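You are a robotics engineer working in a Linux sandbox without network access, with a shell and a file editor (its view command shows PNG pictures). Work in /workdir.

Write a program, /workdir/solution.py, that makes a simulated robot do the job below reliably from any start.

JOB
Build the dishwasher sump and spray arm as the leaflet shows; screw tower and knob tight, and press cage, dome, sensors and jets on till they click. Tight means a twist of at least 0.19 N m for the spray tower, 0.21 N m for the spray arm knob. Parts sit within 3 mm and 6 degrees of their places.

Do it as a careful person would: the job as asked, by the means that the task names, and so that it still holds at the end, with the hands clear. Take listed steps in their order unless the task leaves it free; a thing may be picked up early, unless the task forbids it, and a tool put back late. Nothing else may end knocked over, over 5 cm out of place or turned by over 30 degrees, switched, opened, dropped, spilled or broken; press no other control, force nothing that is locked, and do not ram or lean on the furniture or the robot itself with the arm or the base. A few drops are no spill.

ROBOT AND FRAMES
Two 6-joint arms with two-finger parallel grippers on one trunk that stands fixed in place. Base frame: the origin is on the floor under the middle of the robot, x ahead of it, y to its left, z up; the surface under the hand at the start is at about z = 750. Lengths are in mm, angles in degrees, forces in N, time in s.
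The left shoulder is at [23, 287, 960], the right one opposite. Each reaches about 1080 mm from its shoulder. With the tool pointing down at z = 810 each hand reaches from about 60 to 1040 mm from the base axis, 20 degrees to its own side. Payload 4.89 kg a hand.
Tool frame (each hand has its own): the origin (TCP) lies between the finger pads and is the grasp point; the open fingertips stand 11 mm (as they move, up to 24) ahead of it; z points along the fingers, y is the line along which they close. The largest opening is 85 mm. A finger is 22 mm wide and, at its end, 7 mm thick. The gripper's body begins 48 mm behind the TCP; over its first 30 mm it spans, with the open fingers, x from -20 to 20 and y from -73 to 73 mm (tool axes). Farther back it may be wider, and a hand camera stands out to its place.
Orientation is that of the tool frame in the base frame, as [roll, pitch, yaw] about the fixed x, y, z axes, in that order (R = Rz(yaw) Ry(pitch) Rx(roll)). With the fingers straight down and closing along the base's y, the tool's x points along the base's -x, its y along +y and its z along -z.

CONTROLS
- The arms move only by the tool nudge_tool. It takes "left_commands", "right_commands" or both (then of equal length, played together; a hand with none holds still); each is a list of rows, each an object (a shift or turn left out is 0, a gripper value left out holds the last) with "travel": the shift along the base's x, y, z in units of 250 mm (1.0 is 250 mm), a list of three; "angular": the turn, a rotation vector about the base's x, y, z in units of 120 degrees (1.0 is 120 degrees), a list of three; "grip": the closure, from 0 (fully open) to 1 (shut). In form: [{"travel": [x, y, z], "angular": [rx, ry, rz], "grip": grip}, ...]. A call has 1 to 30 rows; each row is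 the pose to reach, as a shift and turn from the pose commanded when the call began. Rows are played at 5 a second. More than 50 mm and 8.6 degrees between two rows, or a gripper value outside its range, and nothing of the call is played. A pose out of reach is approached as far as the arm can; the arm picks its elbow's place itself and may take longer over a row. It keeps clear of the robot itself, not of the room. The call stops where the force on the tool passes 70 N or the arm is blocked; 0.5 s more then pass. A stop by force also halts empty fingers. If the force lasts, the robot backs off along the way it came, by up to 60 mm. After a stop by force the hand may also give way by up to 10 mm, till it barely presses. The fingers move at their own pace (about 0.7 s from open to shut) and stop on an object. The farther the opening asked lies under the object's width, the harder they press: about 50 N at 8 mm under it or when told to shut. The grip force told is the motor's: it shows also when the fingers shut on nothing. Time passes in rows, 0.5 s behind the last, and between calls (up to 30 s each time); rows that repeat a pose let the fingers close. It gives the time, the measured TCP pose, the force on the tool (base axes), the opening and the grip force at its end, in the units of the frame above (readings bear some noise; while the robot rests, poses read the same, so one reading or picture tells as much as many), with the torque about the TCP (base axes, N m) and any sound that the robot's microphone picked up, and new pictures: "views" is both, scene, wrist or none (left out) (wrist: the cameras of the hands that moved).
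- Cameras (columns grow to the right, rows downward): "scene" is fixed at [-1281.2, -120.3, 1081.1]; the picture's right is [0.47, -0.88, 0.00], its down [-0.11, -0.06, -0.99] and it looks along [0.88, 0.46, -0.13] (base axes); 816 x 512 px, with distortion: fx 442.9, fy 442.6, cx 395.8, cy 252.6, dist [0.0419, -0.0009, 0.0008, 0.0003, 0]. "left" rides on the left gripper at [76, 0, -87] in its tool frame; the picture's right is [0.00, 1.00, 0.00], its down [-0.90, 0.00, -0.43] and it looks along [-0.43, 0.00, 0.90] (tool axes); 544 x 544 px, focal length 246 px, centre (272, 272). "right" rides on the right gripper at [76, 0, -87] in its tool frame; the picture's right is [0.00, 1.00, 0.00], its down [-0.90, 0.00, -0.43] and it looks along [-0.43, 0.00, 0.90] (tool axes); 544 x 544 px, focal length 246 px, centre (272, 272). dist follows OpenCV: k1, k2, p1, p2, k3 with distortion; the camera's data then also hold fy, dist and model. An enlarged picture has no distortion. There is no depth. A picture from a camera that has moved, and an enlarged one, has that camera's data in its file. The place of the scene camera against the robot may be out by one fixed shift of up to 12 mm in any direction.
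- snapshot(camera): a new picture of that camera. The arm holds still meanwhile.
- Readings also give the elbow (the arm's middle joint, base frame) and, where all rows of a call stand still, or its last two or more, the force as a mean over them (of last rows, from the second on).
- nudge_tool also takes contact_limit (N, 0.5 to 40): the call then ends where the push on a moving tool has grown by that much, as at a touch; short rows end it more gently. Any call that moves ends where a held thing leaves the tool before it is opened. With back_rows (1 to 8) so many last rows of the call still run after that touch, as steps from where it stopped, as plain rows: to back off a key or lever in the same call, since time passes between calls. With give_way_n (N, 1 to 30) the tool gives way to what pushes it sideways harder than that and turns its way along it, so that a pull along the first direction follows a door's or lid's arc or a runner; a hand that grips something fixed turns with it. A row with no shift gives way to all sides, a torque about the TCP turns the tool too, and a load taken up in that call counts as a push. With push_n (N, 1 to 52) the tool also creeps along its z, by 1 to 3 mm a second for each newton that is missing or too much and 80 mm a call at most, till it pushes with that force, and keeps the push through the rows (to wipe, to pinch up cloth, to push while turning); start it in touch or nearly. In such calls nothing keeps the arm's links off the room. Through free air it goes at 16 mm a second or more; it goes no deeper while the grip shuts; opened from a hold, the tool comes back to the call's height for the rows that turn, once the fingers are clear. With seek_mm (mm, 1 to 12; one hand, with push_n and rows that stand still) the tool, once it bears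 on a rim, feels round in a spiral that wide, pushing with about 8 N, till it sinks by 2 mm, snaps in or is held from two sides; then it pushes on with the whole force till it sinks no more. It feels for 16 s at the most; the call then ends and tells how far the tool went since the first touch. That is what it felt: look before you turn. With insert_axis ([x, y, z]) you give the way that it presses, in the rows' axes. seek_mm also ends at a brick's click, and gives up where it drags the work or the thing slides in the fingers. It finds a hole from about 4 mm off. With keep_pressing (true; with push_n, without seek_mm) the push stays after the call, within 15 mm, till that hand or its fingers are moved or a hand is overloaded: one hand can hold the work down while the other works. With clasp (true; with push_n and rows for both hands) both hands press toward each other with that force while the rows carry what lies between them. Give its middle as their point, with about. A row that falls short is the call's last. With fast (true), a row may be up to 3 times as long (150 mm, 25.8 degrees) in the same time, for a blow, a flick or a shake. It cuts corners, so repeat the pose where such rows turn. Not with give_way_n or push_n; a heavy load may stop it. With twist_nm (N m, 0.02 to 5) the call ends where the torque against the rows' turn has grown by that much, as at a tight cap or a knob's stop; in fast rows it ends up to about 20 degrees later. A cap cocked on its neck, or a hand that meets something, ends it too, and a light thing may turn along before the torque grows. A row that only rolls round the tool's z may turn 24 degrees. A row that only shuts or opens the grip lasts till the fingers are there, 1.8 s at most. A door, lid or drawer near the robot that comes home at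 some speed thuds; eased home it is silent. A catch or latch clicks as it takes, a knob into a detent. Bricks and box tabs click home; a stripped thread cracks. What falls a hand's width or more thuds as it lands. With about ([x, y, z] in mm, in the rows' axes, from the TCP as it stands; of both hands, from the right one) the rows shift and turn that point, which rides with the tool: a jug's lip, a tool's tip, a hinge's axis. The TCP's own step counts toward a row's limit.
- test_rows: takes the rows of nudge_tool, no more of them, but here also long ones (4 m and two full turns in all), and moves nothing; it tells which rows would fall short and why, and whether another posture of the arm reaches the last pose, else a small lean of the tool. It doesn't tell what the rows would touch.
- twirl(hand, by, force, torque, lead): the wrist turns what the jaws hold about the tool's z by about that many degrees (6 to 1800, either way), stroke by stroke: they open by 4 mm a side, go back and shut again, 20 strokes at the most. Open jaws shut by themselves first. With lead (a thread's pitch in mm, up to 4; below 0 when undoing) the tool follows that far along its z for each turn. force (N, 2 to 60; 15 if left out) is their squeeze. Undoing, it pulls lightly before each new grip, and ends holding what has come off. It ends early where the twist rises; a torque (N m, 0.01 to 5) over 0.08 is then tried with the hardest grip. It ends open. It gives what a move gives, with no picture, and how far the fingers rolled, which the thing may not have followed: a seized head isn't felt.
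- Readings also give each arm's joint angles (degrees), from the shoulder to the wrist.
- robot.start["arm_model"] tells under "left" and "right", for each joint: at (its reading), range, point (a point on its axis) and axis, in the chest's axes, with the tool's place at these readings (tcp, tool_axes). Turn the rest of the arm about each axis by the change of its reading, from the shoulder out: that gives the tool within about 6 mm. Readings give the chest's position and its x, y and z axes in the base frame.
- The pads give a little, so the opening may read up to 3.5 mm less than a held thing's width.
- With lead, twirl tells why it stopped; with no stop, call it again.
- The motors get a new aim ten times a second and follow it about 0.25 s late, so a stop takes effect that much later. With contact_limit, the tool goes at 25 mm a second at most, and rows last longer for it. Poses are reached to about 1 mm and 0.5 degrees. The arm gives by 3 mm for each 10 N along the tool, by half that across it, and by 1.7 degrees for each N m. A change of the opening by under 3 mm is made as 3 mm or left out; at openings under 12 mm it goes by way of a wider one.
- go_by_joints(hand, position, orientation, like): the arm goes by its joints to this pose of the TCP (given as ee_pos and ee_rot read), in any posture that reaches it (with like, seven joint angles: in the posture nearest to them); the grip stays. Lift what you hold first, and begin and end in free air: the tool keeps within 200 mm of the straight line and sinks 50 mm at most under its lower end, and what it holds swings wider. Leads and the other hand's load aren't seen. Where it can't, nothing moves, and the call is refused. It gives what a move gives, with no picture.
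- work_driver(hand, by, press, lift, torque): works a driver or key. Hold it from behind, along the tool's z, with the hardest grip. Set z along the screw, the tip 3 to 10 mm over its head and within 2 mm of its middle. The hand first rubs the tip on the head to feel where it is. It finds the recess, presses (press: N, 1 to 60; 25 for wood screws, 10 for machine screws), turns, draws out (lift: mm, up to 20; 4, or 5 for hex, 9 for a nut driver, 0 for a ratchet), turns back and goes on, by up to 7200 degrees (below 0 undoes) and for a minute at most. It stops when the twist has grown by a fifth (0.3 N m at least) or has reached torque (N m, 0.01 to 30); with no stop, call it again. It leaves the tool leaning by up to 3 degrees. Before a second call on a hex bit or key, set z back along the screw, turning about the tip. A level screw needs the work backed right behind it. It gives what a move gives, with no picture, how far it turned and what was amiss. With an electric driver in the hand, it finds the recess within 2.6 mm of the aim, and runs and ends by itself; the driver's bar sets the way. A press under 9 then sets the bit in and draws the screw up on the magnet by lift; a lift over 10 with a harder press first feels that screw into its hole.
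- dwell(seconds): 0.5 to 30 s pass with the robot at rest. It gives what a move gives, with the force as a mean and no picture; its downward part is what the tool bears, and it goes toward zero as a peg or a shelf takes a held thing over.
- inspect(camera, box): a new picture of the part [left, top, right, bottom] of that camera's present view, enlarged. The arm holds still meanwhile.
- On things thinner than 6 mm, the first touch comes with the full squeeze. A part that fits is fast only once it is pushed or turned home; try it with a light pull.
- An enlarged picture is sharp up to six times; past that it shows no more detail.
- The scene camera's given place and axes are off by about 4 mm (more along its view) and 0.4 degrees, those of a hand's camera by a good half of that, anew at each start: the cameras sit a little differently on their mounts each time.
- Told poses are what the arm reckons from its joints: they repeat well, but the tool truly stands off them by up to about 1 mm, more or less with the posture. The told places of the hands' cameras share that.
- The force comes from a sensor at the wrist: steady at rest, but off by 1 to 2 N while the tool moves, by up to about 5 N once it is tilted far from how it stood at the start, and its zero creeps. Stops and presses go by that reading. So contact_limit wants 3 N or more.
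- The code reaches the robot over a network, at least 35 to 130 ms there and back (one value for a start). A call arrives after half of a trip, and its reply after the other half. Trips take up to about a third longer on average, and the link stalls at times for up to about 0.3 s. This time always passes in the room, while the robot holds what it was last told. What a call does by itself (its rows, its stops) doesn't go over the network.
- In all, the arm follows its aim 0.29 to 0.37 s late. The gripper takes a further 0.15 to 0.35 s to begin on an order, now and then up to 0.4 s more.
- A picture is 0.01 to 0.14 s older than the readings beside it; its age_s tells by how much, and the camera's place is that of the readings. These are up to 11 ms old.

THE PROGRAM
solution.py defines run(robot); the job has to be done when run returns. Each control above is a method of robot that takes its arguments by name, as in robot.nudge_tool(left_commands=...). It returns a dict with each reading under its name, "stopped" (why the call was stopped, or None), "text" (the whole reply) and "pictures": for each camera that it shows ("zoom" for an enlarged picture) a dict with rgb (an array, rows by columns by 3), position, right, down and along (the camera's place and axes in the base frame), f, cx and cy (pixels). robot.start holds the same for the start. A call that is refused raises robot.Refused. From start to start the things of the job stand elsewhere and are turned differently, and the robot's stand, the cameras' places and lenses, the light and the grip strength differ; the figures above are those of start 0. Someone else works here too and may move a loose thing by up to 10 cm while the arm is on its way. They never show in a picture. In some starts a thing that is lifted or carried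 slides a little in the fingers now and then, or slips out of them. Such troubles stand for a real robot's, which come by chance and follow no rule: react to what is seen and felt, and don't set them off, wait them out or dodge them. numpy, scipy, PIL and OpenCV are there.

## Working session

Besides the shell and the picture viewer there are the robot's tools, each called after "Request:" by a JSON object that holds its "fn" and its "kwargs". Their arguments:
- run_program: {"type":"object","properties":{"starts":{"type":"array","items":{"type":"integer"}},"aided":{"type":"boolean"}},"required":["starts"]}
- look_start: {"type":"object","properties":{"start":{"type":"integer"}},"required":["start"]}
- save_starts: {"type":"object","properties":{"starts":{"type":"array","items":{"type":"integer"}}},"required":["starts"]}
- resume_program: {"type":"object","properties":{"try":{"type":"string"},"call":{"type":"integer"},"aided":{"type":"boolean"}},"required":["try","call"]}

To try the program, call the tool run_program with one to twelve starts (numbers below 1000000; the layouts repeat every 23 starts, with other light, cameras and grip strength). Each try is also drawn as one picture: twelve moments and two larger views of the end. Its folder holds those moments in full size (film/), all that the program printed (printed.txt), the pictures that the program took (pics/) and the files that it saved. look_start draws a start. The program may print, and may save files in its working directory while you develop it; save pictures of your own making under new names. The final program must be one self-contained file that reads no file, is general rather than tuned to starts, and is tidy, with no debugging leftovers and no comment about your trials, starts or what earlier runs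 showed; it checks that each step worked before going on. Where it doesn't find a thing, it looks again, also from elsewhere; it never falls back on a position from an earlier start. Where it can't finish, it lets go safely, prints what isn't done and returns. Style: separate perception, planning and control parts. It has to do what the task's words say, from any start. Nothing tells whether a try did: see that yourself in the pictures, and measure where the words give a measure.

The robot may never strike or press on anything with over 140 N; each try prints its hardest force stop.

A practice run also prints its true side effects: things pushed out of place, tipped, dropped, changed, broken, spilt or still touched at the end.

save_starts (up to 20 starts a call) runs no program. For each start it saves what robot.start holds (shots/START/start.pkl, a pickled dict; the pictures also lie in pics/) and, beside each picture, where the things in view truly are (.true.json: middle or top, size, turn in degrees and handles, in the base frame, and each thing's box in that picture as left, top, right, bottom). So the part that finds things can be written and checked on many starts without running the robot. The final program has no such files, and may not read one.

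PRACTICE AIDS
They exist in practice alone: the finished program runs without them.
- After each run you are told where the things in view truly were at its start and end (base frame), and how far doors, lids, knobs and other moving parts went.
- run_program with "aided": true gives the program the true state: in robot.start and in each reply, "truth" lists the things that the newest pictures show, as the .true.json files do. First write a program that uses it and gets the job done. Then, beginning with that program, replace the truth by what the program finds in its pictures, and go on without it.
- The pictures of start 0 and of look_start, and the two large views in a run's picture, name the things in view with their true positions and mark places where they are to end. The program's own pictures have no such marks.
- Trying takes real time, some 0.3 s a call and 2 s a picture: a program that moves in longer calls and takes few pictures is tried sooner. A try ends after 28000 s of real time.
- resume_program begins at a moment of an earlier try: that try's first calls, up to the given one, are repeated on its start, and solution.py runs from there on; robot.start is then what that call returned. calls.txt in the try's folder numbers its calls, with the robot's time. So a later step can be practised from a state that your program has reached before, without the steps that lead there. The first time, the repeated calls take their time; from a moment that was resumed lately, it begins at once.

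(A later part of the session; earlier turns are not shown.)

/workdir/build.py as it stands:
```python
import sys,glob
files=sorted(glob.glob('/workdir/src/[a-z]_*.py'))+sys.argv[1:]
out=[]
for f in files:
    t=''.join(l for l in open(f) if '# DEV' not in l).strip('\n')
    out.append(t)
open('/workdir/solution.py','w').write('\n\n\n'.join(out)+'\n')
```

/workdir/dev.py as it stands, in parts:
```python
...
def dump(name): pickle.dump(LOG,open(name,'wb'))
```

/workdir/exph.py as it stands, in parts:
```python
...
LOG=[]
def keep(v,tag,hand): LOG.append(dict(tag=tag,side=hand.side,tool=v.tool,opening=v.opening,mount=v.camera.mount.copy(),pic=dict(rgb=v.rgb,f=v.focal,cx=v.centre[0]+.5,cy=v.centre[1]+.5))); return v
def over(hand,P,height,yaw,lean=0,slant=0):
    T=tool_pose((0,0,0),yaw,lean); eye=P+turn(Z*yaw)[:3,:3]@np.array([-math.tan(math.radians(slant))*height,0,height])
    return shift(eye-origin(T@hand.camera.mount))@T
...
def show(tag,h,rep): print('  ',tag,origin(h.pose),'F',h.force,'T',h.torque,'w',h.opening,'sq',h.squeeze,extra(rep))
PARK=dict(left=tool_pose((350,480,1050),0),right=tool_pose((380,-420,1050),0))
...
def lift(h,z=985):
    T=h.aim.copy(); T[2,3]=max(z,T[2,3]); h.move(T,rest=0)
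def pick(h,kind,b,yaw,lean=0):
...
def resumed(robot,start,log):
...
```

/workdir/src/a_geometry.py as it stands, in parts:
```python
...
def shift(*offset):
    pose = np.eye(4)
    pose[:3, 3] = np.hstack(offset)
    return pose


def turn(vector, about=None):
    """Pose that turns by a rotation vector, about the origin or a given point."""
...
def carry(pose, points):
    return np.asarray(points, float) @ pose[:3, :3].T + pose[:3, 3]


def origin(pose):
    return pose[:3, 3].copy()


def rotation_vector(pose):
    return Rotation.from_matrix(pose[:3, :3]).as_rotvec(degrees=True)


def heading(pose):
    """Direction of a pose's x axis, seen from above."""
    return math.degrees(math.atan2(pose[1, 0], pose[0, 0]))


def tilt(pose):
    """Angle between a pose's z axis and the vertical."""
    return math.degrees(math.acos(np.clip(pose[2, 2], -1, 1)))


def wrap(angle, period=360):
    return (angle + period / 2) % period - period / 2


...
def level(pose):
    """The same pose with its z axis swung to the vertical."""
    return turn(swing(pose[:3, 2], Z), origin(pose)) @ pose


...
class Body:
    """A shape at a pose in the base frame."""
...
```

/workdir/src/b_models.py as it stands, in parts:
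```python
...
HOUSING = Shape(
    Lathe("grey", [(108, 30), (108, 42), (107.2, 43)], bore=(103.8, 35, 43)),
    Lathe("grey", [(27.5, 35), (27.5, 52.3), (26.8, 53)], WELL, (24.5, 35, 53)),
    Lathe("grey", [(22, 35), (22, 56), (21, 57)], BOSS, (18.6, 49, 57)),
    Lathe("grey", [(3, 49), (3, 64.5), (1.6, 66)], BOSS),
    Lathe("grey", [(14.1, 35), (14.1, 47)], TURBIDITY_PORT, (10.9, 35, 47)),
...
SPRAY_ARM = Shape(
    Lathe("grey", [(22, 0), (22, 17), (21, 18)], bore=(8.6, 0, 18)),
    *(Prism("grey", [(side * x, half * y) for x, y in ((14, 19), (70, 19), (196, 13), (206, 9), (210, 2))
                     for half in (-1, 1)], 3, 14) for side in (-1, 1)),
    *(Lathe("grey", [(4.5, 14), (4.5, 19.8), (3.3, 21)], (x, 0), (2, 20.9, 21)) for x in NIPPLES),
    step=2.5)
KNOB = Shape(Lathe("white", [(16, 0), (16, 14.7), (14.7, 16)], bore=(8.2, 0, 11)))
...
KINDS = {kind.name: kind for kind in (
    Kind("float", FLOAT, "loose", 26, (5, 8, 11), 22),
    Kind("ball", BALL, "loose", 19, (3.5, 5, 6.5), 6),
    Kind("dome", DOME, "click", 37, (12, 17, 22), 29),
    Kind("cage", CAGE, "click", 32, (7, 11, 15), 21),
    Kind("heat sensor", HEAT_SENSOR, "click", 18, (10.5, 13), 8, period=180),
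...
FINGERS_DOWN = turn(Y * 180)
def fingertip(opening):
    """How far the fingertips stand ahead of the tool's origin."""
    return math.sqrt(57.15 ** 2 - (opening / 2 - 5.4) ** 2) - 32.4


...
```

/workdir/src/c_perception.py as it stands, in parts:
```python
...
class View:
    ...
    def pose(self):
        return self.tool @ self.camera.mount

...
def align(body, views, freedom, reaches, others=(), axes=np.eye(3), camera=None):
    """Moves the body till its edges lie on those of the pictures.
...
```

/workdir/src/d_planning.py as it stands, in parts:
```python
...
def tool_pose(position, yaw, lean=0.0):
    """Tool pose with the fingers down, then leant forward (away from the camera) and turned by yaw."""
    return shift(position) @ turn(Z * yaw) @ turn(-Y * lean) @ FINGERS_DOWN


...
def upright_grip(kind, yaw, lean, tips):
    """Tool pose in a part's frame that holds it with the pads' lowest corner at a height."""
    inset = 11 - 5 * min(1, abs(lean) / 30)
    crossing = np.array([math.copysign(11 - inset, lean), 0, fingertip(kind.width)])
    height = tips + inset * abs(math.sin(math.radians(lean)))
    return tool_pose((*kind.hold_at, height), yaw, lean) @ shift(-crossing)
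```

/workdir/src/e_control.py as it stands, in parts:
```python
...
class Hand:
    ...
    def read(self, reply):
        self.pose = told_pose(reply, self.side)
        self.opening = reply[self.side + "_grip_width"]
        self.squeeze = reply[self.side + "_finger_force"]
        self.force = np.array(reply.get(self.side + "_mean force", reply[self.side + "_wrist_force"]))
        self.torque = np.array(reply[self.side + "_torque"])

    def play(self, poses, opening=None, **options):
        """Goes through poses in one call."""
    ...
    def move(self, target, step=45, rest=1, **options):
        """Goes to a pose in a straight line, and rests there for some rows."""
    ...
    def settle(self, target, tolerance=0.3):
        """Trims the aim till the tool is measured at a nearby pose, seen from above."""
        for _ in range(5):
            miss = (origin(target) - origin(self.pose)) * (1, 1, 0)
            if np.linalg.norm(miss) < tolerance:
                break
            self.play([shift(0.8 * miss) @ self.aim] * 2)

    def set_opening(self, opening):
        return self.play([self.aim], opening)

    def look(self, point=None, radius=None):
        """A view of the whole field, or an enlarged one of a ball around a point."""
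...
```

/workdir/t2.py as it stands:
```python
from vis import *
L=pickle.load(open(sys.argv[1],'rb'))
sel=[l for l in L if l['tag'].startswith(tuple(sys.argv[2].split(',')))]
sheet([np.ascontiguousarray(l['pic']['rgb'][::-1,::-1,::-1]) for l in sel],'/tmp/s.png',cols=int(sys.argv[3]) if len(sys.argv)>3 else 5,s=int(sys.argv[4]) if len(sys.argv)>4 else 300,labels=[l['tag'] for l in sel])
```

Request:
{"fn": "resume_program", "kwargs": {"try": "014_start2", "call": 517, "aided": true}}

```text
start 2: the program ran to its end; ended at 1114 s after 74 calls; force stops 0; side effects: none; picture: runs/015_start2/film.png
truly, at the start (base frame, mm): sump housing middle [600.0, 57.0, 784.0], turned -138.0 degrees; check ball middle [902.0, 283.0, 767.0], turned 74.0 degrees; overfill float middle [716.0, 272.0, 768.0], turned -75.0 degrees; sump screen middle [840.0, 187.0, 765.0], turned -45.0 degrees; diverter disc middle [320.0, -136.0, 769.0], turned -135.0 degrees; fine filter middle [481.0, -184.0, 775.0], turned -135.0 degrees; coarse filter middle [423.0, -242.0, 782.0], turned -135.0 degrees; arm bearing ring middle [457.0, -95.0, 762.0], turned -135.0 degrees; lower spray arm middle [722.0, -77.0, 761.0], turned -134.0 degrees; ball cage middle [768.0, 312.0, 770.0], turned -135.0 degrees; float dome middle [682.0, 226.0, 775.0], turned -135.0 degrees; turbidity sensor middle [430.0, -20.0, 773.0], turned -135.0 degrees; heat sensor middle [373.0, -76.0, 770.0], turned -135.0 degrees; spray tower middle [539.0, -126.0, 797.0], turned -135.0 degrees; spray arm knob middle [372.0, -191.0, 766.0], turned -20.0 degrees; blue spray jet middle [731.0, 348.0, 757.0], turned -56.0 degrees
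truly, at the end (base frame, mm): sump housing middle [600.0, 56.0, 784.0], turned -138.0 degrees; overfill float middle [746.0, 264.0, 768.0], turned -74.0 degrees; sump screen middle [587.0, 70.0, 793.0], turned -137.0 degrees; fine filter middle [563.0, 98.0, 803.0], turned -135.0 degrees; coarse filter middle [563.0, 98.0, 814.0], turned -138.0 degrees; lower spray arm middle [615.0, 40.0, 862.0], turned -156.0 degrees; ball cage middle [677.0, 72.0, 806.0], turned 150.0 degrees; float dome middle [637.0, 120.0, 808.0], turned -133.0 degrees; turbidity sensor middle [576.0, -19.0, 804.0], turned -139.0 degrees; heat sensor middle [533.0, 23.0, 800.0], turned -136.0 degrees; spray tower middle [614.0, 40.0, 839.0], turned -73.0 degrees; spray arm knob middle [614.0, 40.0, 879.0], turned 55.0 degrees; blue spray jet middle [731.0, 348.0, 757.0], turned -56.0 degrees; blue spray jet middle [796.0, 273.0, 765.0], turned 1.0 degrees; orange spray jet middle [738.0, 207.0, 765.0], turned 61.0 degrees; orange spray jet middle [825.0, 334.0, 765.0], turned 131.0 degrees
z -10.1 [614.2  40.2 893.7] F [-1.4  0.   8. ] T [-0.12  0.17  0.03] w 31.7 sq 40.8 []
   turn 1034 dz -10.4 [614.4  40.3 893.4] F [-1.2 -0.8  8.1] T [-0.03  0.27  0.04] w 31.7 sq 41.1 []
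   turn 1079 dz -10.6 [614.5  40.3 893.2] F [-1.7 -0.7  7.7] T [-0.14  0.24  0.04] w 31.7 sq 41.0 []
   turn 1124 dz -10.9 [614.6  40.2 892.9] F [-1.9 -1.5  7.5] T [-0.04  0.18  0.03] w 31.7 sq 40.1 []
   regrip [614.1  40.1 892.8] F [ 0.81 -0.1   2.19] T [-0.05  0.06  0.  ] w 31.9 sq 40.2 []
   turn 1137 dz -11.1 [614.1  40.2 892.7] F [0.8 0.2 1.1] T [ 0.03  0.06 -0.1 ] w 31.9 sq 40.6 ['stopped in row 3 (right hand): the torque grew by the amount asked; the commanded pose is now the measured one']
   more 1138 dz -11.1 [614.2  40.2 892.7] F [-1.83 -1.6  14.9 ] T [-0.07  0.21  0.07] w 31.9 sq 40.9 []
   more 1140 dz -11.1 [614.2  40.2 892.7] F [-1.92 -2.03 14.71] T [-0.03  0.23  0.08] w 31.9 sq 40.6 []
   more 1142 dz -11.2 [614.2  40.2 892.6] F [-1.92 -1.93 15.75] T [-0.1   0.25  0.09] w 31.9 sq 41.0 []
   more 1144 dz -11.2 [614.2  40.2 892.6] F [-1.75 -1.86 15.48] T [-0.09  0.25  0.09] w 31.9 sq 40.8 []
   more 1146 dz -11.2 [614.2  40.2 892.6] F [-1.49 -1.71 15.06] T [-0.06  0.24  0.11] w 31.9 sq 40.7 []
   more 1148 dz -11.2 [614.2  40.2 892.6] F [-1.82 -1.64 14.57] T [-0.11  0.19  0.11] w 31.9 sq 40.7 []
   more 1150 dz -11.2 [614.2  40.2 892.6] F [-2.13 -1.84 15.31] T [-0.07  0.17  0.12] w 31.9 sq 40.7 []
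   more 1152 dz -11.2 [614.2  40.2 892.6] F [-1.85 -2.16 14.89] T [0.   0.19 0.12] w 31.9 sq 40.7 []
coarse
   touch -0.8 [562.1  98.  870.9] F [0.6 0.4 1.2] T [-0.01  0.08  0.01] w 0.0 sq 33.1 ["stopped in row 4 (right hand): the force on the tool changed by as much as was asked; the commanded pose now lies on the row's line, as far along as t"]
   push 6 -0.8 t1096.1 [562.1  98.  870.9] F [-0.34 -0.52  5.15] T [0.   0.09 0.  ] w 0.0 sq 33.0 []
   push 10 -1.1 t1098.0 [562.5  98.3 870.6] F [-0.35 -0.43  8.97] T [-0.06  0.16 -0.02] w 0.0 sq 31.5 []
   push 15 -5.0 t1100.0 [562.7  98.3 866.7] F [ 0.   -0.5  11.55] T [-0.05  0.17  0.  ] w 0.0 sq 30.8 []
   push 20 -9.1 t1101.9 [562.7  98.3 862.6] F [-0.28 -1.68 16.57] T [-0.07  0.17  0.03] w 0.0 sq 30.8 []
   push 25 -9.1 t1103.9 [562.6  98.3 862.6] F [-0.89 -3.07 23.91] T [-0.11  0.16  0.04] w 0.0 sq 30.7 []
   push 30 -9.2 t1105.8 [562.7  98.4 862.5] F [-1.99 -4.14 29.37] T [-0.13  0.18  0.08] w 0.0 sq 30.9 []
   push 40 -9.3 t1107.8 [562.7  98.4 862.4] F [-3.85 -5.82 38.18] T [-0.2   0.27  0.02] w 0.0 sq 31.1 []
```

```bash
cd /workdir && cut -c1-150 runs/015_start2/printed.txt | head -36; python3 t2.py runs/015_start2/log.pkl done 2 800; tail -1 runs/015_start2/calls.txt
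```

```text
   push [614.3  40.1 903.7] F [-0.71 -0.89  6.67] T [-0.03  0.11  0.02] w 31.7 sq 39.5 []
   turn 45 dz -0.3 [614.3  40.1 903.5] F [-0.8 -1.1  7. ] T [-0.02  0.12  0.04] w 31.7 sq 39.9 []
   turn 90 dz -0.5 [614.2  40.2 903.3] F [-1.5 -0.5  9. ] T [-0.15  0.08 -0.02] w 31.7 sq 40.4 []
   turn 135 dz -0.6 [614.2  40.  903.2] F [-0.4  0.1  7.8] T [-0.28  0.13  0.03] w 31.7 sq 40.3 []
   turn 180 dz -0.9 [614.3  40.1 902.9] F [-1.1 -0.4  8.9] T [-0.09  0.1   0.05] w 31.7 sq 40.1 []
   turn 225 dz -1.0 [614.4  40.1 902.8] F [-0.4 -0.8  9.2] T [-0.06  0.2   0.06] w 31.7 sq 40.3 []
   regrip [614.1  40.3 901.5] F [0.3  0.   0.93] T [0.   0.03 0.  ] w 31.9 sq 40.9 []
   turn 270 dz -2.6 [614.2  40.3 901.2] F [-0.2 -1.   8.8] T [0.   0.2  0.06] w 31.9 sq 41.0 []
   turn 314 dz -2.8 [614.5  40.2 901. ] F [-1.4 -1.2  8.2] T [-0.01  0.07  0.05] w 31.9 sq 40.9 []
   turn 360 dz -3.1 [614.4  40.1 900.7] F [-1.3 -0.7  8.2] T [-0.07  0.18  0.03] w 31.9 sq 41.8 []
   turn 405 dz -3.3 [614.4  40.  900.5] F [-1.2 -0.7  8.4] T [-0.05  0.18  0.05] w 31.9 sq 41.3 []
   turn 450 dz -3.8 [614.4  40.1 900. ] F [-1.  -0.7  8.1] T [-0.09  0.15  0.04] w 31.9 sq 40.7 []
   regrip [614.2  40.1 898.8] F [ 0.16 -0.17  0.32] T [0.05 0.03 0.01] w 31.7 sq 40.8 []
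   turn 495 dz -5.3 [614.2  40.1 898.5] F [-0.2 -0.6  6.6] T [-0.04  0.15  0.05] w 31.7 sq 40.4 []
   turn 539 dz -5.5 [614.1  40.2 898.3] F [-0.2 -0.3  6.4] T [-0.07  0.14  0.03] w 31.7 sq 40.8 []
   turn 584 dz -5.7 [614.4  40.1 898.1] F [-0.7 -1.2  8.7] T [0.01 0.18 0.04] w 31.7 sq 40.8 []
   turn 629 dz -5.9 [614.4  40.1 897.9] F [-1.1 -1.2  8.4] T [-0.01  0.18  0.04] w 31.7 sq 40.7 []
   turn 674 dz -6.2 [614.4  40.1 897.6] F [-1.2 -0.5  8.1] T [-0.13  0.18  0.04] w 31.7 sq 41.1 []
   regrip [614.1  40.1 896.9] F [0.48 0.13 0.4 ] T [-0.05  0.12 -0.04] w 31.7 sq 40.5 []
   turn 719 dz -7.2 [614.1  40.1 896.6] F [-0.8 -1.   8.6] T [-0.02  0.1   0.02] w 31.7 sq 40.9 []
   turn 764 dz -7.6 [614.5  40.1 896.2] F [-1.3 -0.5  9.3] T [-0.09  0.05  0.02] w 31.7 sq 40.8 []
   turn 809 dz -7.9 [614.5  40.1 895.9] F [-1.1 -0.2  7.8] T [-0.07  0.12  0.04] w 31.7 sq 40.3 []
   turn 854 dz -8.3 [614.2  40.1 895.5] F [-1.6 -0.8  7.6] T [-0.04  0.13  0.03] w 31.7 sq 40.6 []
   turn 899 dz -8.6 [614.2  40.1 895.2] F [-1.3 -0.5  8.2] T [-0.07  0.12  0.03] w 31.7 sq 41.0 []
   regrip [614.2  40.1 894.2] F [-0.06 -0.13  0.21] T [0.02 0.17 0.01] w 31.7 sq 40.7 []
   turn 944 dz -9.9 [614.1  40.2 893.9] F [-1.7 -1.2  8.3] T [0.   0.15 0.03] w 31.7 sq 41.5 []
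   turn 989 dz -10.1 [614.2  40.2 893.7] F [-1.4  0.   8. ] T [-0.12  0.17  0.03] w 31.7 sq 40.8 []
   turn 1034 dz -10.4 [614.4  40.3 893.4] F [-1.2 -0.8  8.1] T [-0.03  0.27  0.04] w 31.7 sq 41.1 []
   turn 1079 dz -10.6 [614.5  40.3 893.2] F [-1.7 -0.7  7.7] T [-0.14  0.24  0.04] w 31.7 sq 41.0 []
   turn 1124 dz -10.9 [614.6  40.2 892.9] F [-1.9 -1.5  7.5] T [-0.04  0.18  0.03] w 31.7 sq 40.1 []
   regrip [614.1  40.1 892.8] F [ 0.81 -0.1   2.19] T [-0.05  0.06  0.  ] w 31.9 sq 40.2 []
   turn 1137 dz -11.1 [614.1  40.2 892.7] F [0.8 0.2 1.1] T [ 0.03  0.06 -0.1 ] w 31.9 sq 40.6 ['stopped in row 3 (right hand): the torque grew by the
   more 1138 dz -11.1 [614.2  40.2 892.7] F [-1.83 -1.6  14.9 ] T [-0.07  0.21  0.07] w 31.9 sq 40.9 []
   more 1140 dz -11.1 [614.2  40.2 892.7] F [-1.92 -2.03 14.71] T [-0.03  0.23  0.08] w 31.9 sq 40.6 []
   more 1142 dz -11.2 [614.2  40.2 892.6] F [-1.92 -1.93 15.75] T [-0.1   0.25  0.09] w 31.9 sq 41.0 []
   more 1144 dz -11.2 [614.2  40.2 892.6] F [-1.75 -1.86 15.48] T [-0.09  0.25  0.09] w 31.9 sq 40.8 []
591 1114.2 s nudge_tool
```

View /tmp/s.png

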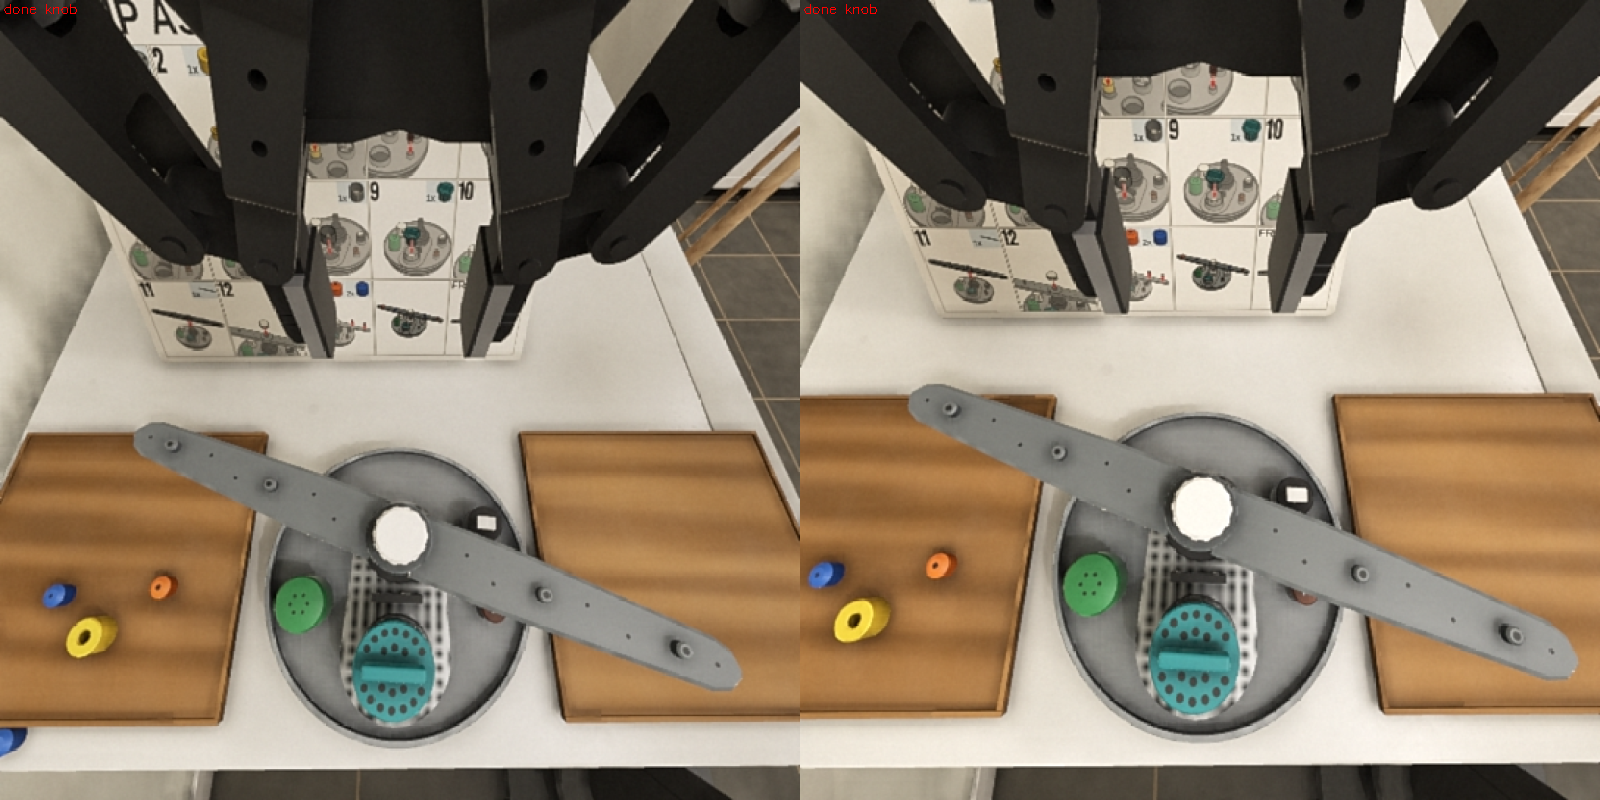

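```bash
cd /workdir
cat > exp6.py <<'E'
def run(robot):
    L,R,old=resumed(robot,2,'/workdir/runs/011_start2/log.pkl'); h=R
    H=Body(HOUSING,shift(599.6,56.5,750.2)@turn(Z*-137.6))
    try:
        K=shift(614.2,40.2,871); T=K@upright_grip(KINDS['knob'],100,0,6); V=T.copy(); V[2,3]=985
        h.move(V,opening=44); h.move(T,step=20); h.settle(T); h.set_opening(20); total=0
        for k in range(22):
            y0=heading(h.pose)
            r=h.play([turn(-Z*a,origin(h.aim))@h.aim for a in (2.5,5,5,5)],push_n=15)
            total-=wrap(heading(h.pose)-y0); show(f'more {total:.0f}',h,r)
            if h.torque[2]>0.42: break
        h.set_opening(45); h.move(shift(Z*50)@h.aim,step=15); h.aim=h.pose; lift(h); R.move(PARK['right'])
        h=L; kind=KINDS['orange jet']
        A=Body(SPRAY_ARM,shift(614.2,40.2,851)@turn(Z*-156))
        def fit_arm(h,c):
            h.move(over(h,c,240,-45),rest=2); v=keep(h.look(c,130),'arm',h)
            align(A,[v],(1,1,1,0.5,0.5,5),(6,4,3,2,1.5,1,0.7,0.5),others=[Body(KNOB,K)]); print('arm',origin(A.pose),rotation_vector(A.pose),tilt(A.pose))
        for name,P,x,yaw,lean in(('blue jet',(796,273,758),-95,-45,0),('orange jet',(738,207,758),-175,-45,0)):
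            kind=KINDS[name]; g=pick(h,kind,Body(kind.shape,shift(P)),yaw,lean)
            fit_arm(h,carry(A.pose,(x*0.7,0,14)))
            S=A.pose@shift(x,0,14); S=S@turn(Z*(-45-heading(S@g@FINGERS_DOWN))); T=S@g; V=T.copy(); V[2,3]=985
            h.move(V); h.move(shift(Z*10)@T,step=20); h.settle(T); keep(h.look(origin(S),30),'hover',h)
            z=lambda:round(h.pose[2,3]-T[2,3],1)
            r=h.move(shift(-Z*13)@h.aim,step=3,rest=0,contact_limit=4); show(f'touch {z()} {(origin(h.pose)-origin(T))[:2]}',h,r)
            keep(h.look(origin(S),30),'touch',h)
            for F in (3,6,10,15,20,25,30):
                r=h.play([h.aim]*5,push_n=F); show(f'push {F} {z()}',h,r)
                if z()<-6 or 'heard' in r['text']: break
            keep(h.look(origin(S),30),'pushed',h)
            h.play([shift(Z*h.force[2]*0.3)@h.aim]*2); h.set_opening(27); h.move(shift(Z*40)@h.aim,step=15); h.aim=h.pose; keep(h.look(origin(S),30),'done',h); lift(h)
    finally: pickle.dump(LOG,open('log.pkl','wb'))
E
python3 build.py exph.py exp6.py
```

```text
(no output)
```

Request:
{"fn": "resume_program", "kwargs": {"try": "015_start2", "call": 591, "aided": true}}

```text
start 2: the program ran to its end; ended at 1240 s after 93 calls; force stops 0; side effects: none; picture: runs/016_start2/film.png
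truly, at the start (base frame, mm): sump housing middle [600.0, 57.0, 784.0], turned -138.0 degrees; check ball middle [902.0, 283.0, 767.0], turned 74.0 degrees; overfill float middle [716.0, 272.0, 768.0], turned -75.0 degrees; sump screen middle [840.0, 187.0, 765.0], turned -45.0 degrees; diverter disc middle [320.0, -136.0, 769.0], turned -135.0 degrees; fine filter middle [481.0, -184.0, 775.0], turned -135.0 degrees; coarse filter middle [423.0, -242.0, 782.0], turned -135.0 degrees; arm bearing ring middle [457.0, -95.0, 762.0], turned -135.0 degrees; lower spray arm middle [722.0, -77.0, 761.0], turned -134.0 degrees; ball cage middle [768.0, 312.0, 770.0], turned -135.0 degrees; float dome middle [682.0, 226.0, 775.0], turned -135.0 degrees; turbidity sensor middle [430.0, -20.0, 773.0], turned -135.0 degrees; heat sensor middle [373.0, -76.0, 770.0], turned -135.0 degrees; spray tower middle [539.0, -126.0, 797.0], turned -135.0 degrees; spray arm knob middle [372.0, -191.0, 766.0], turned -20.0 degrees; blue spray jet middle [731.0, 348.0, 757.0], turned -56.0 degrees
truly, at the end (base frame, mm): sump housing middle [600.0, 56.0, 784.0], turned -138.0 degrees; overfill float middle [746.0, 264.0, 768.0], turned -74.0 degrees; sump screen middle [587.0, 70.0, 793.0], turned -137.0 degrees; fine filter middle [563.0, 98.0, 803.0], turned -135.0 degrees; coarse filter middle [563.0, 98.0, 814.0], turned -138.0 degrees; arm bearing ring middle [614.0, 40.0, 847.0], turned 164.0 degrees; lower spray arm middle [615.0, 40.0, 862.0], turned -158.0 degrees; ball cage middle [677.0, 72.0, 806.0], turned 150.0 degrees; float dome middle [637.0, 120.0, 808.0], turned -133.0 degrees; turbidity sensor middle [576.0, -19.0, 804.0], turned -139.0 degrees; heat sensor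 middle [533.0, 23.0, 800.0], turned -136.0 degrees; spray tower middle [614.0, 40.0, 839.0], turned -73.0 degrees; spray arm knob middle [614.0, 40.0, 878.0], turned -53.0 degrees; blue spray jet middle [731.0, 348.0, 757.0], turned -56.0 degrees; blue spray jet middle [703.0, 76.0, 873.0], turned 1.0 degrees; orange spray jet middle [776.0, 106.0, 874.0], turned 62.0 degrees
00.5] F [-2.9  -2.05 15.74] T [-0.06  0.15  0.04] w 31.9 sq 40.4 []
   more 65 [614.4  40.3 900.5] F [-3.27 -2.28 15.82] T [-0.07  0.16  0.04] w 31.9 sq 41.1 []
   more 70 [614.4  40.3 900.5] F [-2.68 -1.93 15.1 ] T [-0.08  0.18  0.02] w 31.9 sq 40.9 []
   more 75 [614.5  40.3 900.4] F [-1.63 -1.89 14.68] T [-0.02  0.01  0.03] w 31.9 sq 41.1 []
   more 80 [614.5  40.3 900.3] F [-1.66 -2.31 14.28] T [-0.04  0.07  0.04] w 31.9 sq 40.0 []
   more 85 [614.5  40.3 900.3] F [-2.55 -2.34 15.28] T [-0.03  0.12  0.05] w 31.9 sq 40.6 []
   more 90 [614.4  40.3 900.2] F [-0.17 -1.6  14.89] T [-0.05  0.07  0.02] w 31.9 sq 40.5 []
   more 95 [614.5  40.3 900.2] F [-0.4  -2.33 15.03] T [0.02 0.01 0.02] w 31.9 sq 40.3 []
   more 100 [614.5  40.3 900.1] F [-1.53 -2.09 15.31] T [-0.08  0.06  0.03] w 31.9 sq 40.7 []
   more 105 [614.6  40.3 900.1] F [-2.83 -2.58 14.79] T [ 0.01 -0.03  0.02] w 31.9 sq 40.6 []
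   more 110 [614.5  40.3 900. ] F [-1.52 -2.06 15.43] T [-0.08  0.02  0.02] w 31.9 sq 41.1 []
   gripped [796.  273.4 784.4] F [ 1.07 -0.47 -0.14] T [0.08 0.14 0.04] w 16.7 sq 24.8 []
   lifted [795.3 273.2 984.7] F [ 0.98 -0.22 -0.66] T [0.06 0.13 0.01] w 16.7 sq 24.6 []
   in hand shift [ 0.11 -0.1  -0.65] [0.01 0.6  0.  ]
arm [615.61  40.27 851.21] [   0.07   -0.63 -155.92] 0.4555788569310139
   touch -2.0 [ 0.29 -0.16] [703.   78.7 889.5] F [ 0.6 -0.7  2.8] T [0.11 0.16 0.04] w 16.7 sq 24.7 []
   push 3 -2.0 [703.   78.7 889.5] F [ 0.47 -0.76  3.04] T [0.1  0.12 0.03] w 16.7 sq 24.6 []
   push 6 -2.2 [703.1  78.4 889.3] F [ 0.31 -0.66  5.08] T [0.11 0.17 0.03] w 16.7 sq 24.7 []
   push 10 -2.4 [703.2  78.6 889.1] F [-0.25 -0.91  8.74] T [0.04 0.17 0.03] w 16.7 sq 25.4 []
   push 15 -2.8 [703.4  78.2 888.7] F [-1.05 -0.66 13.51] T [0.07 0.17 0.03] w 16.7 sq 24.8 []
   push 20 -3.7 [703.6  78.1 887.8] F [-1.4  -1.59 17.95] T [0.09 0.17 0.03] w 16.7 sq 25.4 []
   push 25 -7.1 [703.5  78.1 884.4] F [-1.31 -1.5  21.53] T [-0.06  0.61  0.03] w 16.7 sq 25.2 ['heard: snap']
   gripped [737.5 207.3 784.8] F [ 1.06 -0.35  0.39] T [0.05 0.15 0.05] w 16.7 sq 29.4 []
   lifted [737.3 207.4 984.9] F [ 1.27 -0.14 -0.63] T [ 0.01  0.14 -0.02] w 16.7 sq 29.6 []
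   in hand shift [ 0.24 -0.12 -0.62] [-0.    0.74  0.  ]
arm [615.27  40.51 852.28] [   0.9    -0.29 -157.91] 0.6742529408810966
   touch -2.9 [-0.21  0.39] [776.7 106.8 892. ] F [ 0.5 -0.3  0.4] T [0.04 0.07 0.03] w 16.7 sq 29.0 []
   push 3 -8.2 [776.8 106.5 886.7] F [ 0.83 -0.41  0.87] T [0.09 0.12 0.05] w 16.7 sq 29.8 []
```

```bash
cd /workdir && cut -c1-150 runs/016_start2/printed.txt | head -36; python3 t2.py runs/016_start2/log.pkl "" 6 290; tail -1 runs/016_start2/calls.txt
```

```text
   more 5 [614.2  40.1 901. ] F [-2.68 -2.66 15.89] T [-0.04  0.15  0.03] w 31.9 sq 41.0 []
   more 10 [614.2  40.1 901. ] F [-2.04 -2.17 14.92] T [-0.04  0.2   0.04] w 31.9 sq 41.1 []
   more 15 [614.2  40.1 901. ] F [-2.49 -2.19 15.06] T [-0.01  0.19  0.03] w 31.9 sq 40.6 []
   more 20 [614.1  40.1 900.9] F [-1.83 -2.1  14.72] T [-0.08  0.21  0.04] w 31.9 sq 40.7 []
   more 25 [614.1  40.1 900.9] F [-2.08 -1.98 14.98] T [-0.01  0.17  0.03] w 31.9 sq 40.9 []
   more 30 [614.1  40.1 900.8] F [-2.22 -1.91 15.09] T [-0.05  0.11  0.01] w 31.9 sq 40.8 []
   more 35 [614.2  40.1 900.8] F [-2.84 -2.08 14.69] T [-0.11 -0.02  0.04] w 31.9 sq 41.0 []
   more 40 [614.1  40.2 900.7] F [-2.35 -1.83 15.08] T [-0.06 -0.06  0.02] w 31.9 sq 40.9 []
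   more 45 [614.1  40.2 900.7] F [-2.24 -1.83 14.62] T [-0.06  0.16  0.02] w 31.9 sq 40.8 []
   more 50 [614.2  40.2 900.6] F [-3.23 -2.35 15.31] T [-0.04  0.06  0.03] w 31.9 sq 41.0 []
   more 55 [614.1  40.3 900.5] F [-2.59 -1.9  15.48] T [-0.07  0.26  0.04] w 31.9 sq 40.4 []
   more 60 [614.1  40.3 900.5] F [-2.9  -2.05 15.74] T [-0.06  0.15  0.04] w 31.9 sq 40.4 []
   more 65 [614.4  40.3 900.5] F [-3.27 -2.28 15.82] T [-0.07  0.16  0.04] w 31.9 sq 41.1 []
   more 70 [614.4  40.3 900.5] F [-2.68 -1.93 15.1 ] T [-0.08  0.18  0.02] w 31.9 sq 40.9 []
   more 75 [614.5  40.3 900.4] F [-1.63 -1.89 14.68] T [-0.02  0.01  0.03] w 31.9 sq 41.1 []
   more 80 [614.5  40.3 900.3] F [-1.66 -2.31 14.28] T [-0.04  0.07  0.04] w 31.9 sq 40.0 []
   more 85 [614.5  40.3 900.3] F [-2.55 -2.34 15.28] T [-0.03  0.12  0.05] w 31.9 sq 40.6 []
   more 90 [614.4  40.3 900.2] F [-0.17 -1.6  14.89] T [-0.05  0.07  0.02] w 31.9 sq 40.5 []
   more 95 [614.5  40.3 900.2] F [-0.4  -2.33 15.03] T [0.02 0.01 0.02] w 31.9 sq 40.3 []
   more 100 [614.5  40.3 900.1] F [-1.53 -2.09 15.31] T [-0.08  0.06  0.03] w 31.9 sq 40.7 []
   more 105 [614.6  40.3 900.1] F [-2.83 -2.58 14.79] T [ 0.01 -0.03  0.02] w 31.9 sq 40.6 []
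   more 110 [614.5  40.3 900. ] F [-1.52 -2.06 15.43] T [-0.08  0.02  0.02] w 31.9 sq 41.1 []
   gripped [796.  273.4 784.4] F [ 1.07 -0.47 -0.14] T [0.08 0.14 0.04] w 16.7 sq 24.8 []
   lifted [795.3 273.2 984.7] F [ 0.98 -0.22 -0.66] T [0.06 0.13 0.01] w 16.7 sq 24.6 []
   in hand shift [ 0.11 -0.1  -0.65] [0.01 0.6  0.  ]
arm [615.61  40.27 851.21] [   0.07   -0.63 -155.92] 0.4555788569310139
   touch -2.0 [ 0.29 -0.16] [703.   78.7 889.5] F [ 0.6 -0.7  2.8] T [0.11 0.16 0.04] w 16.7 sq 24.7 []
   push 3 -2.0 [703.   78.7 889.5] F [ 0.47 -0.76  3.04] T [0.1  0.12 0.03] w 16.7 sq 24.6 []
   push 6 -2.2 [703.1  78.4 889.3] F [ 0.31 -0.66  5.08] T [0.11 0.17 0.03] w 16.7 sq 24.7 []
   push 10 -2.4 [703.2  78.6 889.1] F [-0.25 -0.91  8.74] T [0.04 0.17 0.03] w 16.7 sq 25.4 []
   push 15 -2.8 [703.4  78.2 888.7] F [-1.05 -0.66 13.51] T [0.07 0.17 0.03] w 16.7 sq 24.8 []
   push 20 -3.7 [703.6  78.1 887.8] F [-1.4  -1.59 17.95] T [0.09 0.17 0.03] w 16.7 sq 25.4 []
   push 25 -7.1 [703.5  78.1 884.4] F [-1.31 -1.5  21.53] T [-0.06  0.61  0.03] w 16.7 sq 25.2 ['heard: snap']
   gripped [737.5 207.3 784.8] F [ 1.06 -0.35  0.39] T [0.05 0.15 0.05] w 16.7 sq 29.4 []
   lifted [737.3 207.4 984.9] F [ 1.27 -0.14 -0.63] T [ 0.01  0.14 -0.02] w 16.7 sq 29.6 []
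   in hand shift [ 0.24 -0.12 -0.62] [-0.    0.74  0.  ]
684 1239.7 s nudge_tool
```

View /tmp/s.png

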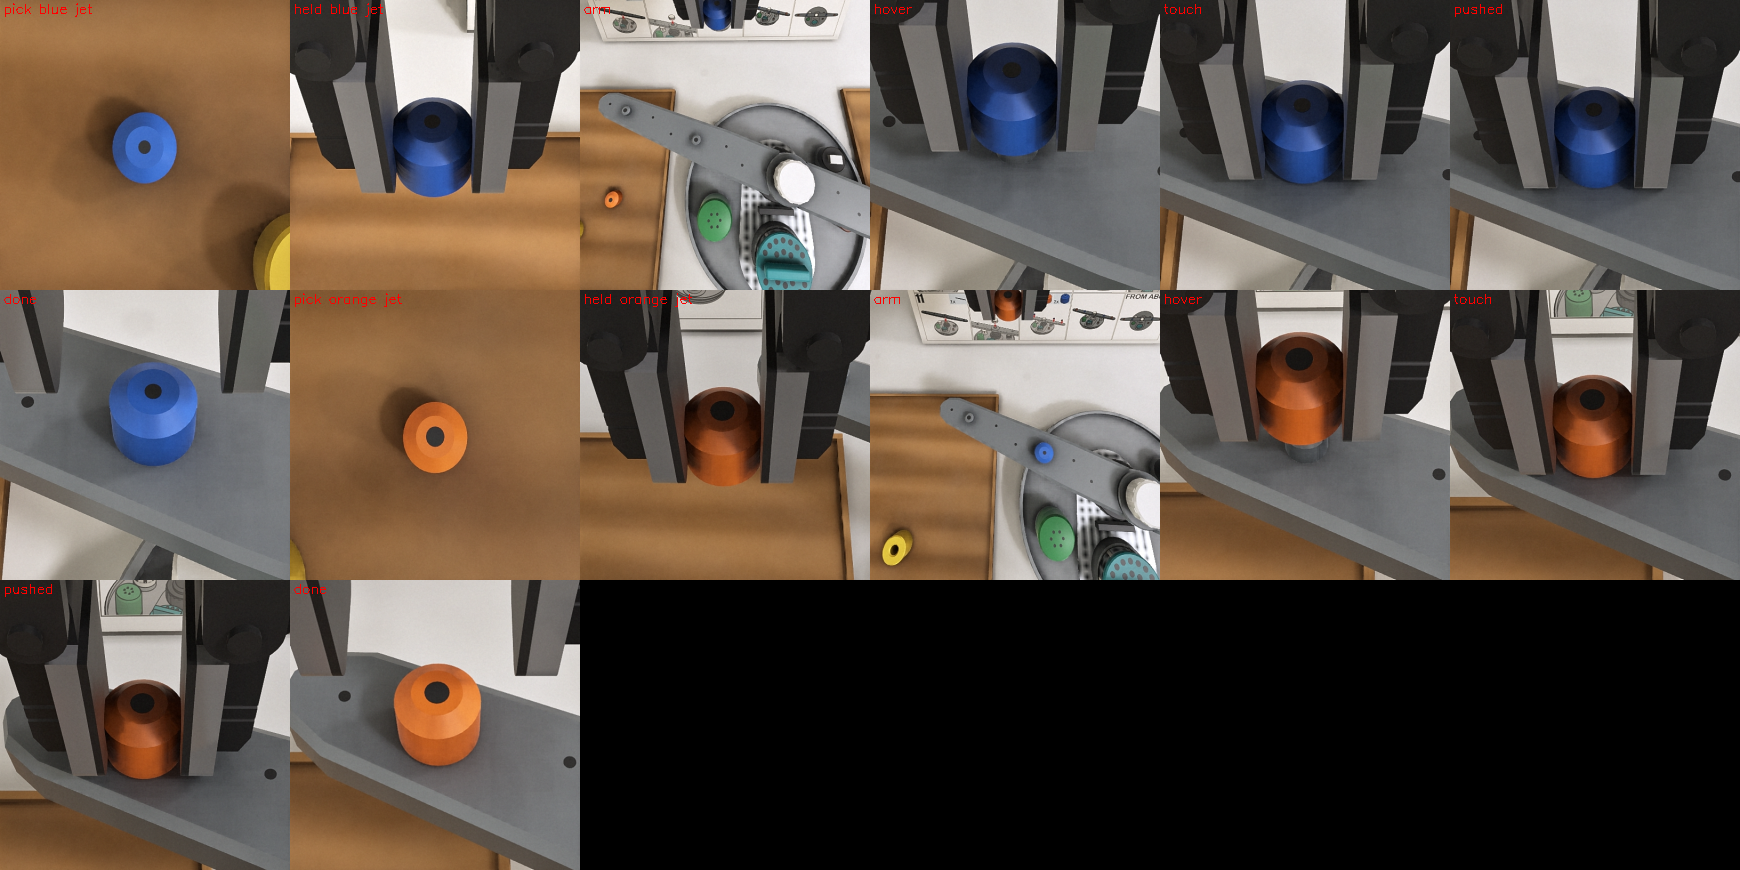

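```bash
cd /workdir
cat > exp7.py <<'E'
import time
def both(L,R,dl,dr,**o):
    rows=lambda d:[{'travel':[0,0,-d*t/250]} for t in (0.5,1,1,1)]
    r=L.robot.nudge_tool(left_commands=rows(dl),right_commands=rows(dr),**o)
    for h,d in((L,dl),(R,dr)): h.read(r); h.aim=shift(-Z*d)@h.aim
    return r
def run(robot):
    L,R,old=resumed(robot,2,'/workdir/runs/011_start2/log.pkl'); h=R
    try:
        L.move(PARK['left'])
        K=shift(614.2,40.2,870); T=K@upright_grip(KINDS['knob'],100,0,6); V=T.copy(); V[2,3]=985
        h.move(V,opening=44); h.move(T,step=20); h.settle(T); h.set_opening(20); total=0
        for k in range(30):
            y0=heading(h.pose); d=10 if h.torque[2]<0.08 else 2
            r=h.play([turn(-Z*a*d,origin(h.aim))@h.aim for a in (.5,1,1,1)],push_n=15)
            total-=wrap(heading(h.pose)-y0); show(f'more {total:.0f}',h,r)
            if h.torque[2]>0.45 or total>290: break
        h.set_opening(45); h.move(shift(Z*50)@h.aim,step=15); h.aim=h.pose; lift(h); R.move(PARK['right'])
        h=L
        A=Body(SPRAY_ARM,shift(614.2,40.2,851)@turn(Z*-158))
        def fit_arm(h,c):
            h.move(over(h,c,240,-45),rest=2); v=keep(h.look(c,130),'arm',h)
            align(A,[v],(.3,.3,.3,0.3,1,5),(6,4,3,2,1.5,1,0.7,0.5),others=[Body(KNOB,K)]); print('arm',origin(A.pose),heading(A.pose),tilt(A.pose))
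        for name,P,x,yaw,lean in(('orange jet',(825,334,758),175,45,25),):
            kind=KINDS[name]; g=pick(h,kind,Body(kind.shape,shift(P)),yaw,lean)
            fit_arm(h,carry(A.pose,(x*0.7,0,14)))
            S=A.pose@shift(x,0,14); S=S@turn(Z*(-70-heading(S@g@FINGERS_DOWN))); T=S@g; V=T.copy(); V[2,3]=985
            h.move(V); h.move(shift(Z*10)@T,step=20); h.settle(T); keep(h.look(origin(S),30),'hover',h)
            z=lambda:round(h.pose[2,3]-T[2,3],1)
            r=h.move(shift(-Z*12)@h.aim,step=3,rest=0,contact_limit=4); show(f'touch {z()} {(origin(h.pose)-origin(T))[:2]}',h,r)
            h.set_opening(27); h.move(shift(Z*40)@h.aim,step=15); h.aim=h.pose; keep(h.look(origin(S),30),'done',h); lift(h)
        fit_arm(h,carry(A.pose,(-100,0,14))); A.pose=level(A.pose)
        TT={}
        for h,x in((L,-175),(R,175)):
            T=TT[h]=tool_pose(carry(A.pose,(x,0,30))+Z*fingertip(0),-45); V=T.copy(); V[2,3]=985
            h.move(V,opening=0); h.move(shift(Z*10)@T,step=20); h.settle(T); keep(h.look(carry(A.pose,(x,0,20)),30),'tips',h)
        for d in (8,3,3,3,3,3,3,3):
            r=both(L,R,d,d); show(f'L {L.pose[2,3]-TT[L][2,3]:.1f}',L,r); show(f'R {R.pose[2,3]-TT[R][2,3]:.1f}',R,r)
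            if 'heard' in r['text']: print(repr(r.get('heard')))
            if L.force[2]>42: break
        both(L,R,-40,-40)
        for h in (L,R): lift(h); h.move(PARK[h.side])
    finally: pickle.dump(LOG,open('log.pkl','wb'))
E
python3 build.py exph.py exp7.py
```

```text
(no output)
```

Request:
{"fn": "resume_program", "kwargs": {"try": "016_start2", "call": 684, "aided": true}}

```text
start 2: the program ran to its end; ended at 1383 s after 94 calls; force stops 0; side effects: none; picture: runs/017_start2/film.png
truly, at the start (base frame, mm): sump housing middle [600.0, 57.0, 784.0], turned -138.0 degrees; check ball middle [902.0, 283.0, 767.0], turned 74.0 degrees; overfill float middle [716.0, 272.0, 768.0], turned -75.0 degrees; sump screen middle [840.0, 187.0, 765.0], turned -45.0 degrees; diverter disc middle [320.0, -136.0, 769.0], turned -135.0 degrees; fine filter middle [481.0, -184.0, 775.0], turned -135.0 degrees; coarse filter middle [423.0, -242.0, 782.0], turned -135.0 degrees; arm bearing ring middle [457.0, -95.0, 762.0], turned -135.0 degrees; lower spray arm middle [722.0, -77.0, 761.0], turned -134.0 degrees; ball cage middle [768.0, 312.0, 770.0], turned -135.0 degrees; float dome middle [682.0, 226.0, 775.0], turned -135.0 degrees; turbidity sensor middle [430.0, -20.0, 773.0], turned -135.0 degrees; heat sensor middle [373.0, -76.0, 770.0], turned -135.0 degrees; spray tower middle [539.0, -126.0, 797.0], turned -135.0 degrees; spray arm knob middle [372.0, -191.0, 766.0], turned -20.0 degrees; blue spray jet middle [731.0, 348.0, 757.0], turned -56.0 degrees
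truly, at the end (base frame, mm): sump housing middle [600.0, 56.0, 784.0], turned -138.0 degrees; overfill float middle [746.0, 264.0, 768.0], turned -74.0 degrees; sump screen middle [587.0, 71.0, 793.0], turned -137.0 degrees; fine filter middle [563.0, 98.0, 803.0], turned -135.0 degrees; coarse filter middle [563.0, 98.0, 814.0], turned -138.0 degrees; arm bearing ring middle [614.0, 40.0, 847.0], turned 155.0 degrees; lower spray arm middle [615.0, 40.0, 861.0], turned -167.0 degrees; ball cage middle [677.0, 72.0, 806.0], turned 150.0 degrees; float dome middle [637.0, 120.0, 808.0], turned -133.0 degrees; turbidity sensor middle [576.0, -19.0, 804.0], turned -139.0 degrees; heat sensor middle [533.0, 23.0, 800.0], turned -136.0 degrees; spray tower middle [615.0, 40.0, 838.0], turned -80.0 degrees; spray arm knob middle [615.0, 40.0, 877.0], turned 100.0 degrees; blue spray jet middle [731.0, 348.0, 757.0], turned -56.0 degrees; blue spray jet middle [707.0, 62.0, 873.0], turned -8.0 degrees; orange spray jet middle [784.0, 81.0, 874.0], turned 54.0 degrees
 [-1.75  0.4  14.78] T [0.01 0.14 0.2 ] w 31.2 sq 39.8 []
   more 207 [614.6  40.5 897.7] F [-2.05  0.3  14.49] T [0.03 0.02 0.29] w 31.2 sq 39.5 []
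   more 209 [614.5  40.5 897.6] F [-1.88 -2.13 15.02] T [0.01 0.19 0.31] w 31.2 sq 39.2 []
   more 211 [614.5  40.5 897.6] F [-1.52 -1.23 14.91] T [-0.04  0.17  0.32] w 31.2 sq 38.5 []
   more 213 [614.5  40.6 897.5] F [-2.33 -1.24 14.5 ] T [0.09 0.12 0.34] w 31.2 sq 39.6 []
   more 215 [614.4  40.4 897.6] F [-1.74  0.1  15.06] T [-0.08  0.1   0.35] w 31.7 sq 39.2 []
   more 217 [614.4  40.5 897.5] F [-2.22 -1.86 14.46] T [-0.03  0.1   0.56] w 31.7 sq 39.7 []
   gripped [818.9 330.3 788.6] F [0.48 0.2  3.7 ] T [0.08 0.22 0.06] w 16.7 sq 26.0 []
   lifted [819.8 330.  985. ] F [ 1.04 -0.19 -0.45] T [0.05 0.11 0.03] w 16.7 sq 26.2 []
   in hand shift [ 0.3  -0.12 -0.46] [-0.    0.91  0.  ]
arm [614.3   39.95 851.03] -157.2011961374595 0.5894097027019922
   touch -1.9 [ 0.14 -0.23] [451.1 -21.5 895.4] F [ 1.3  0.2 -0.6] T [-0.07  0.15 -0.01] w 16.7 sq 26.2 []
arm [614.35  40.23 850.92] -157.83713765654187 1.0820734402042347
   L 1.9 [775.9 106.7 907.3] F [ 0.86 -0.52 -0.1 ] T [0.03 0.07 0.02] w 0.0 sq 33.2 []
   R 1.7 [452.3 -25.8 907.1] F [ 0.32 -0.2   0.91] T [0.02 0.09 0.01] w 0.0 sq 32.6 []
   L -0.8 [775.8 106.8 904.6] F [ 0.81 -0.71  0.37] T [0.15 0.1  0.04] w 0.0 sq 32.5 []
   R -0.8 [452.2 -25.9 904.6] F [0.21 0.05 0.98] T [-0.02  0.04  0.  ] w 0.0 sq 33.2 []
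   L -4.2 [775.6 106.6 901.2] F [ 0.75 -0.33  0.37] T [0.02 0.06 0.03] w 0.0 sq 32.9 []
   R -4.0 [452.5 -25.9 901.4] F [0.29 0.01 0.83] T [-0.02  0.07  0.  ] w 0.0 sq 32.7 []
   L -6.8 [775.7 106.7 898.6] F [ 0.69 -0.59  0.09] T [0.11 0.06 0.03] w 0.0 sq 33.1 []
   R -6.9 [452.4 -25.7 898.5] F [ 0.1  -0.1   0.92] T [0.07 0.03 0.01] w 0.0 sq 33.0 []
   L -10.0 [775.7 106.7 895.4] F [ 0.96 -0.6   0.24] T [0.07 0.14 0.05] w 0.0 sq 33.7 []
   R -9.9 [452.3 -25.9 895.5] F [ 0.42 -0.05  0.95] T [-0.01  0.06  0.01] w 0.0 sq 32.7 []
   L -12.4 [775.9 106.9 893. ] F [ 0.82 -1.2   0.03] T [0.13 0.11 0.04] w 0.0 sq 33.1 []
   R -12.8 [452.2 -25.8 892.6] F [ 0.08 -0.57  0.92] T [0.1  0.08 0.02] w 0.0 sq 33.2 []
   L -15.7 [775.9 106.8 889.7] F [ 0.92 -0.66  0.32] T [0.06 0.12 0.04] w 0.0 sq 32.5 []
   R -15.7 [452.5 -26.1 889.7] F [ 0.08 -0.42  0.72] T [0.09 0.03 0.01] w 0.0 sq 33.2 []
   L -18.4 [775.7 106.9 887. ] F [ 1.15 -0.89  0.7 ] T [0.15 0.17 0.05] w 0.0 sq 33.4 []
   R -18.7 [452.4 -25.9 886.7] F [ 0.25 -0.55  2.64] T [0.01 0.07 0.02] w 0.0 sq 33.2 []
```

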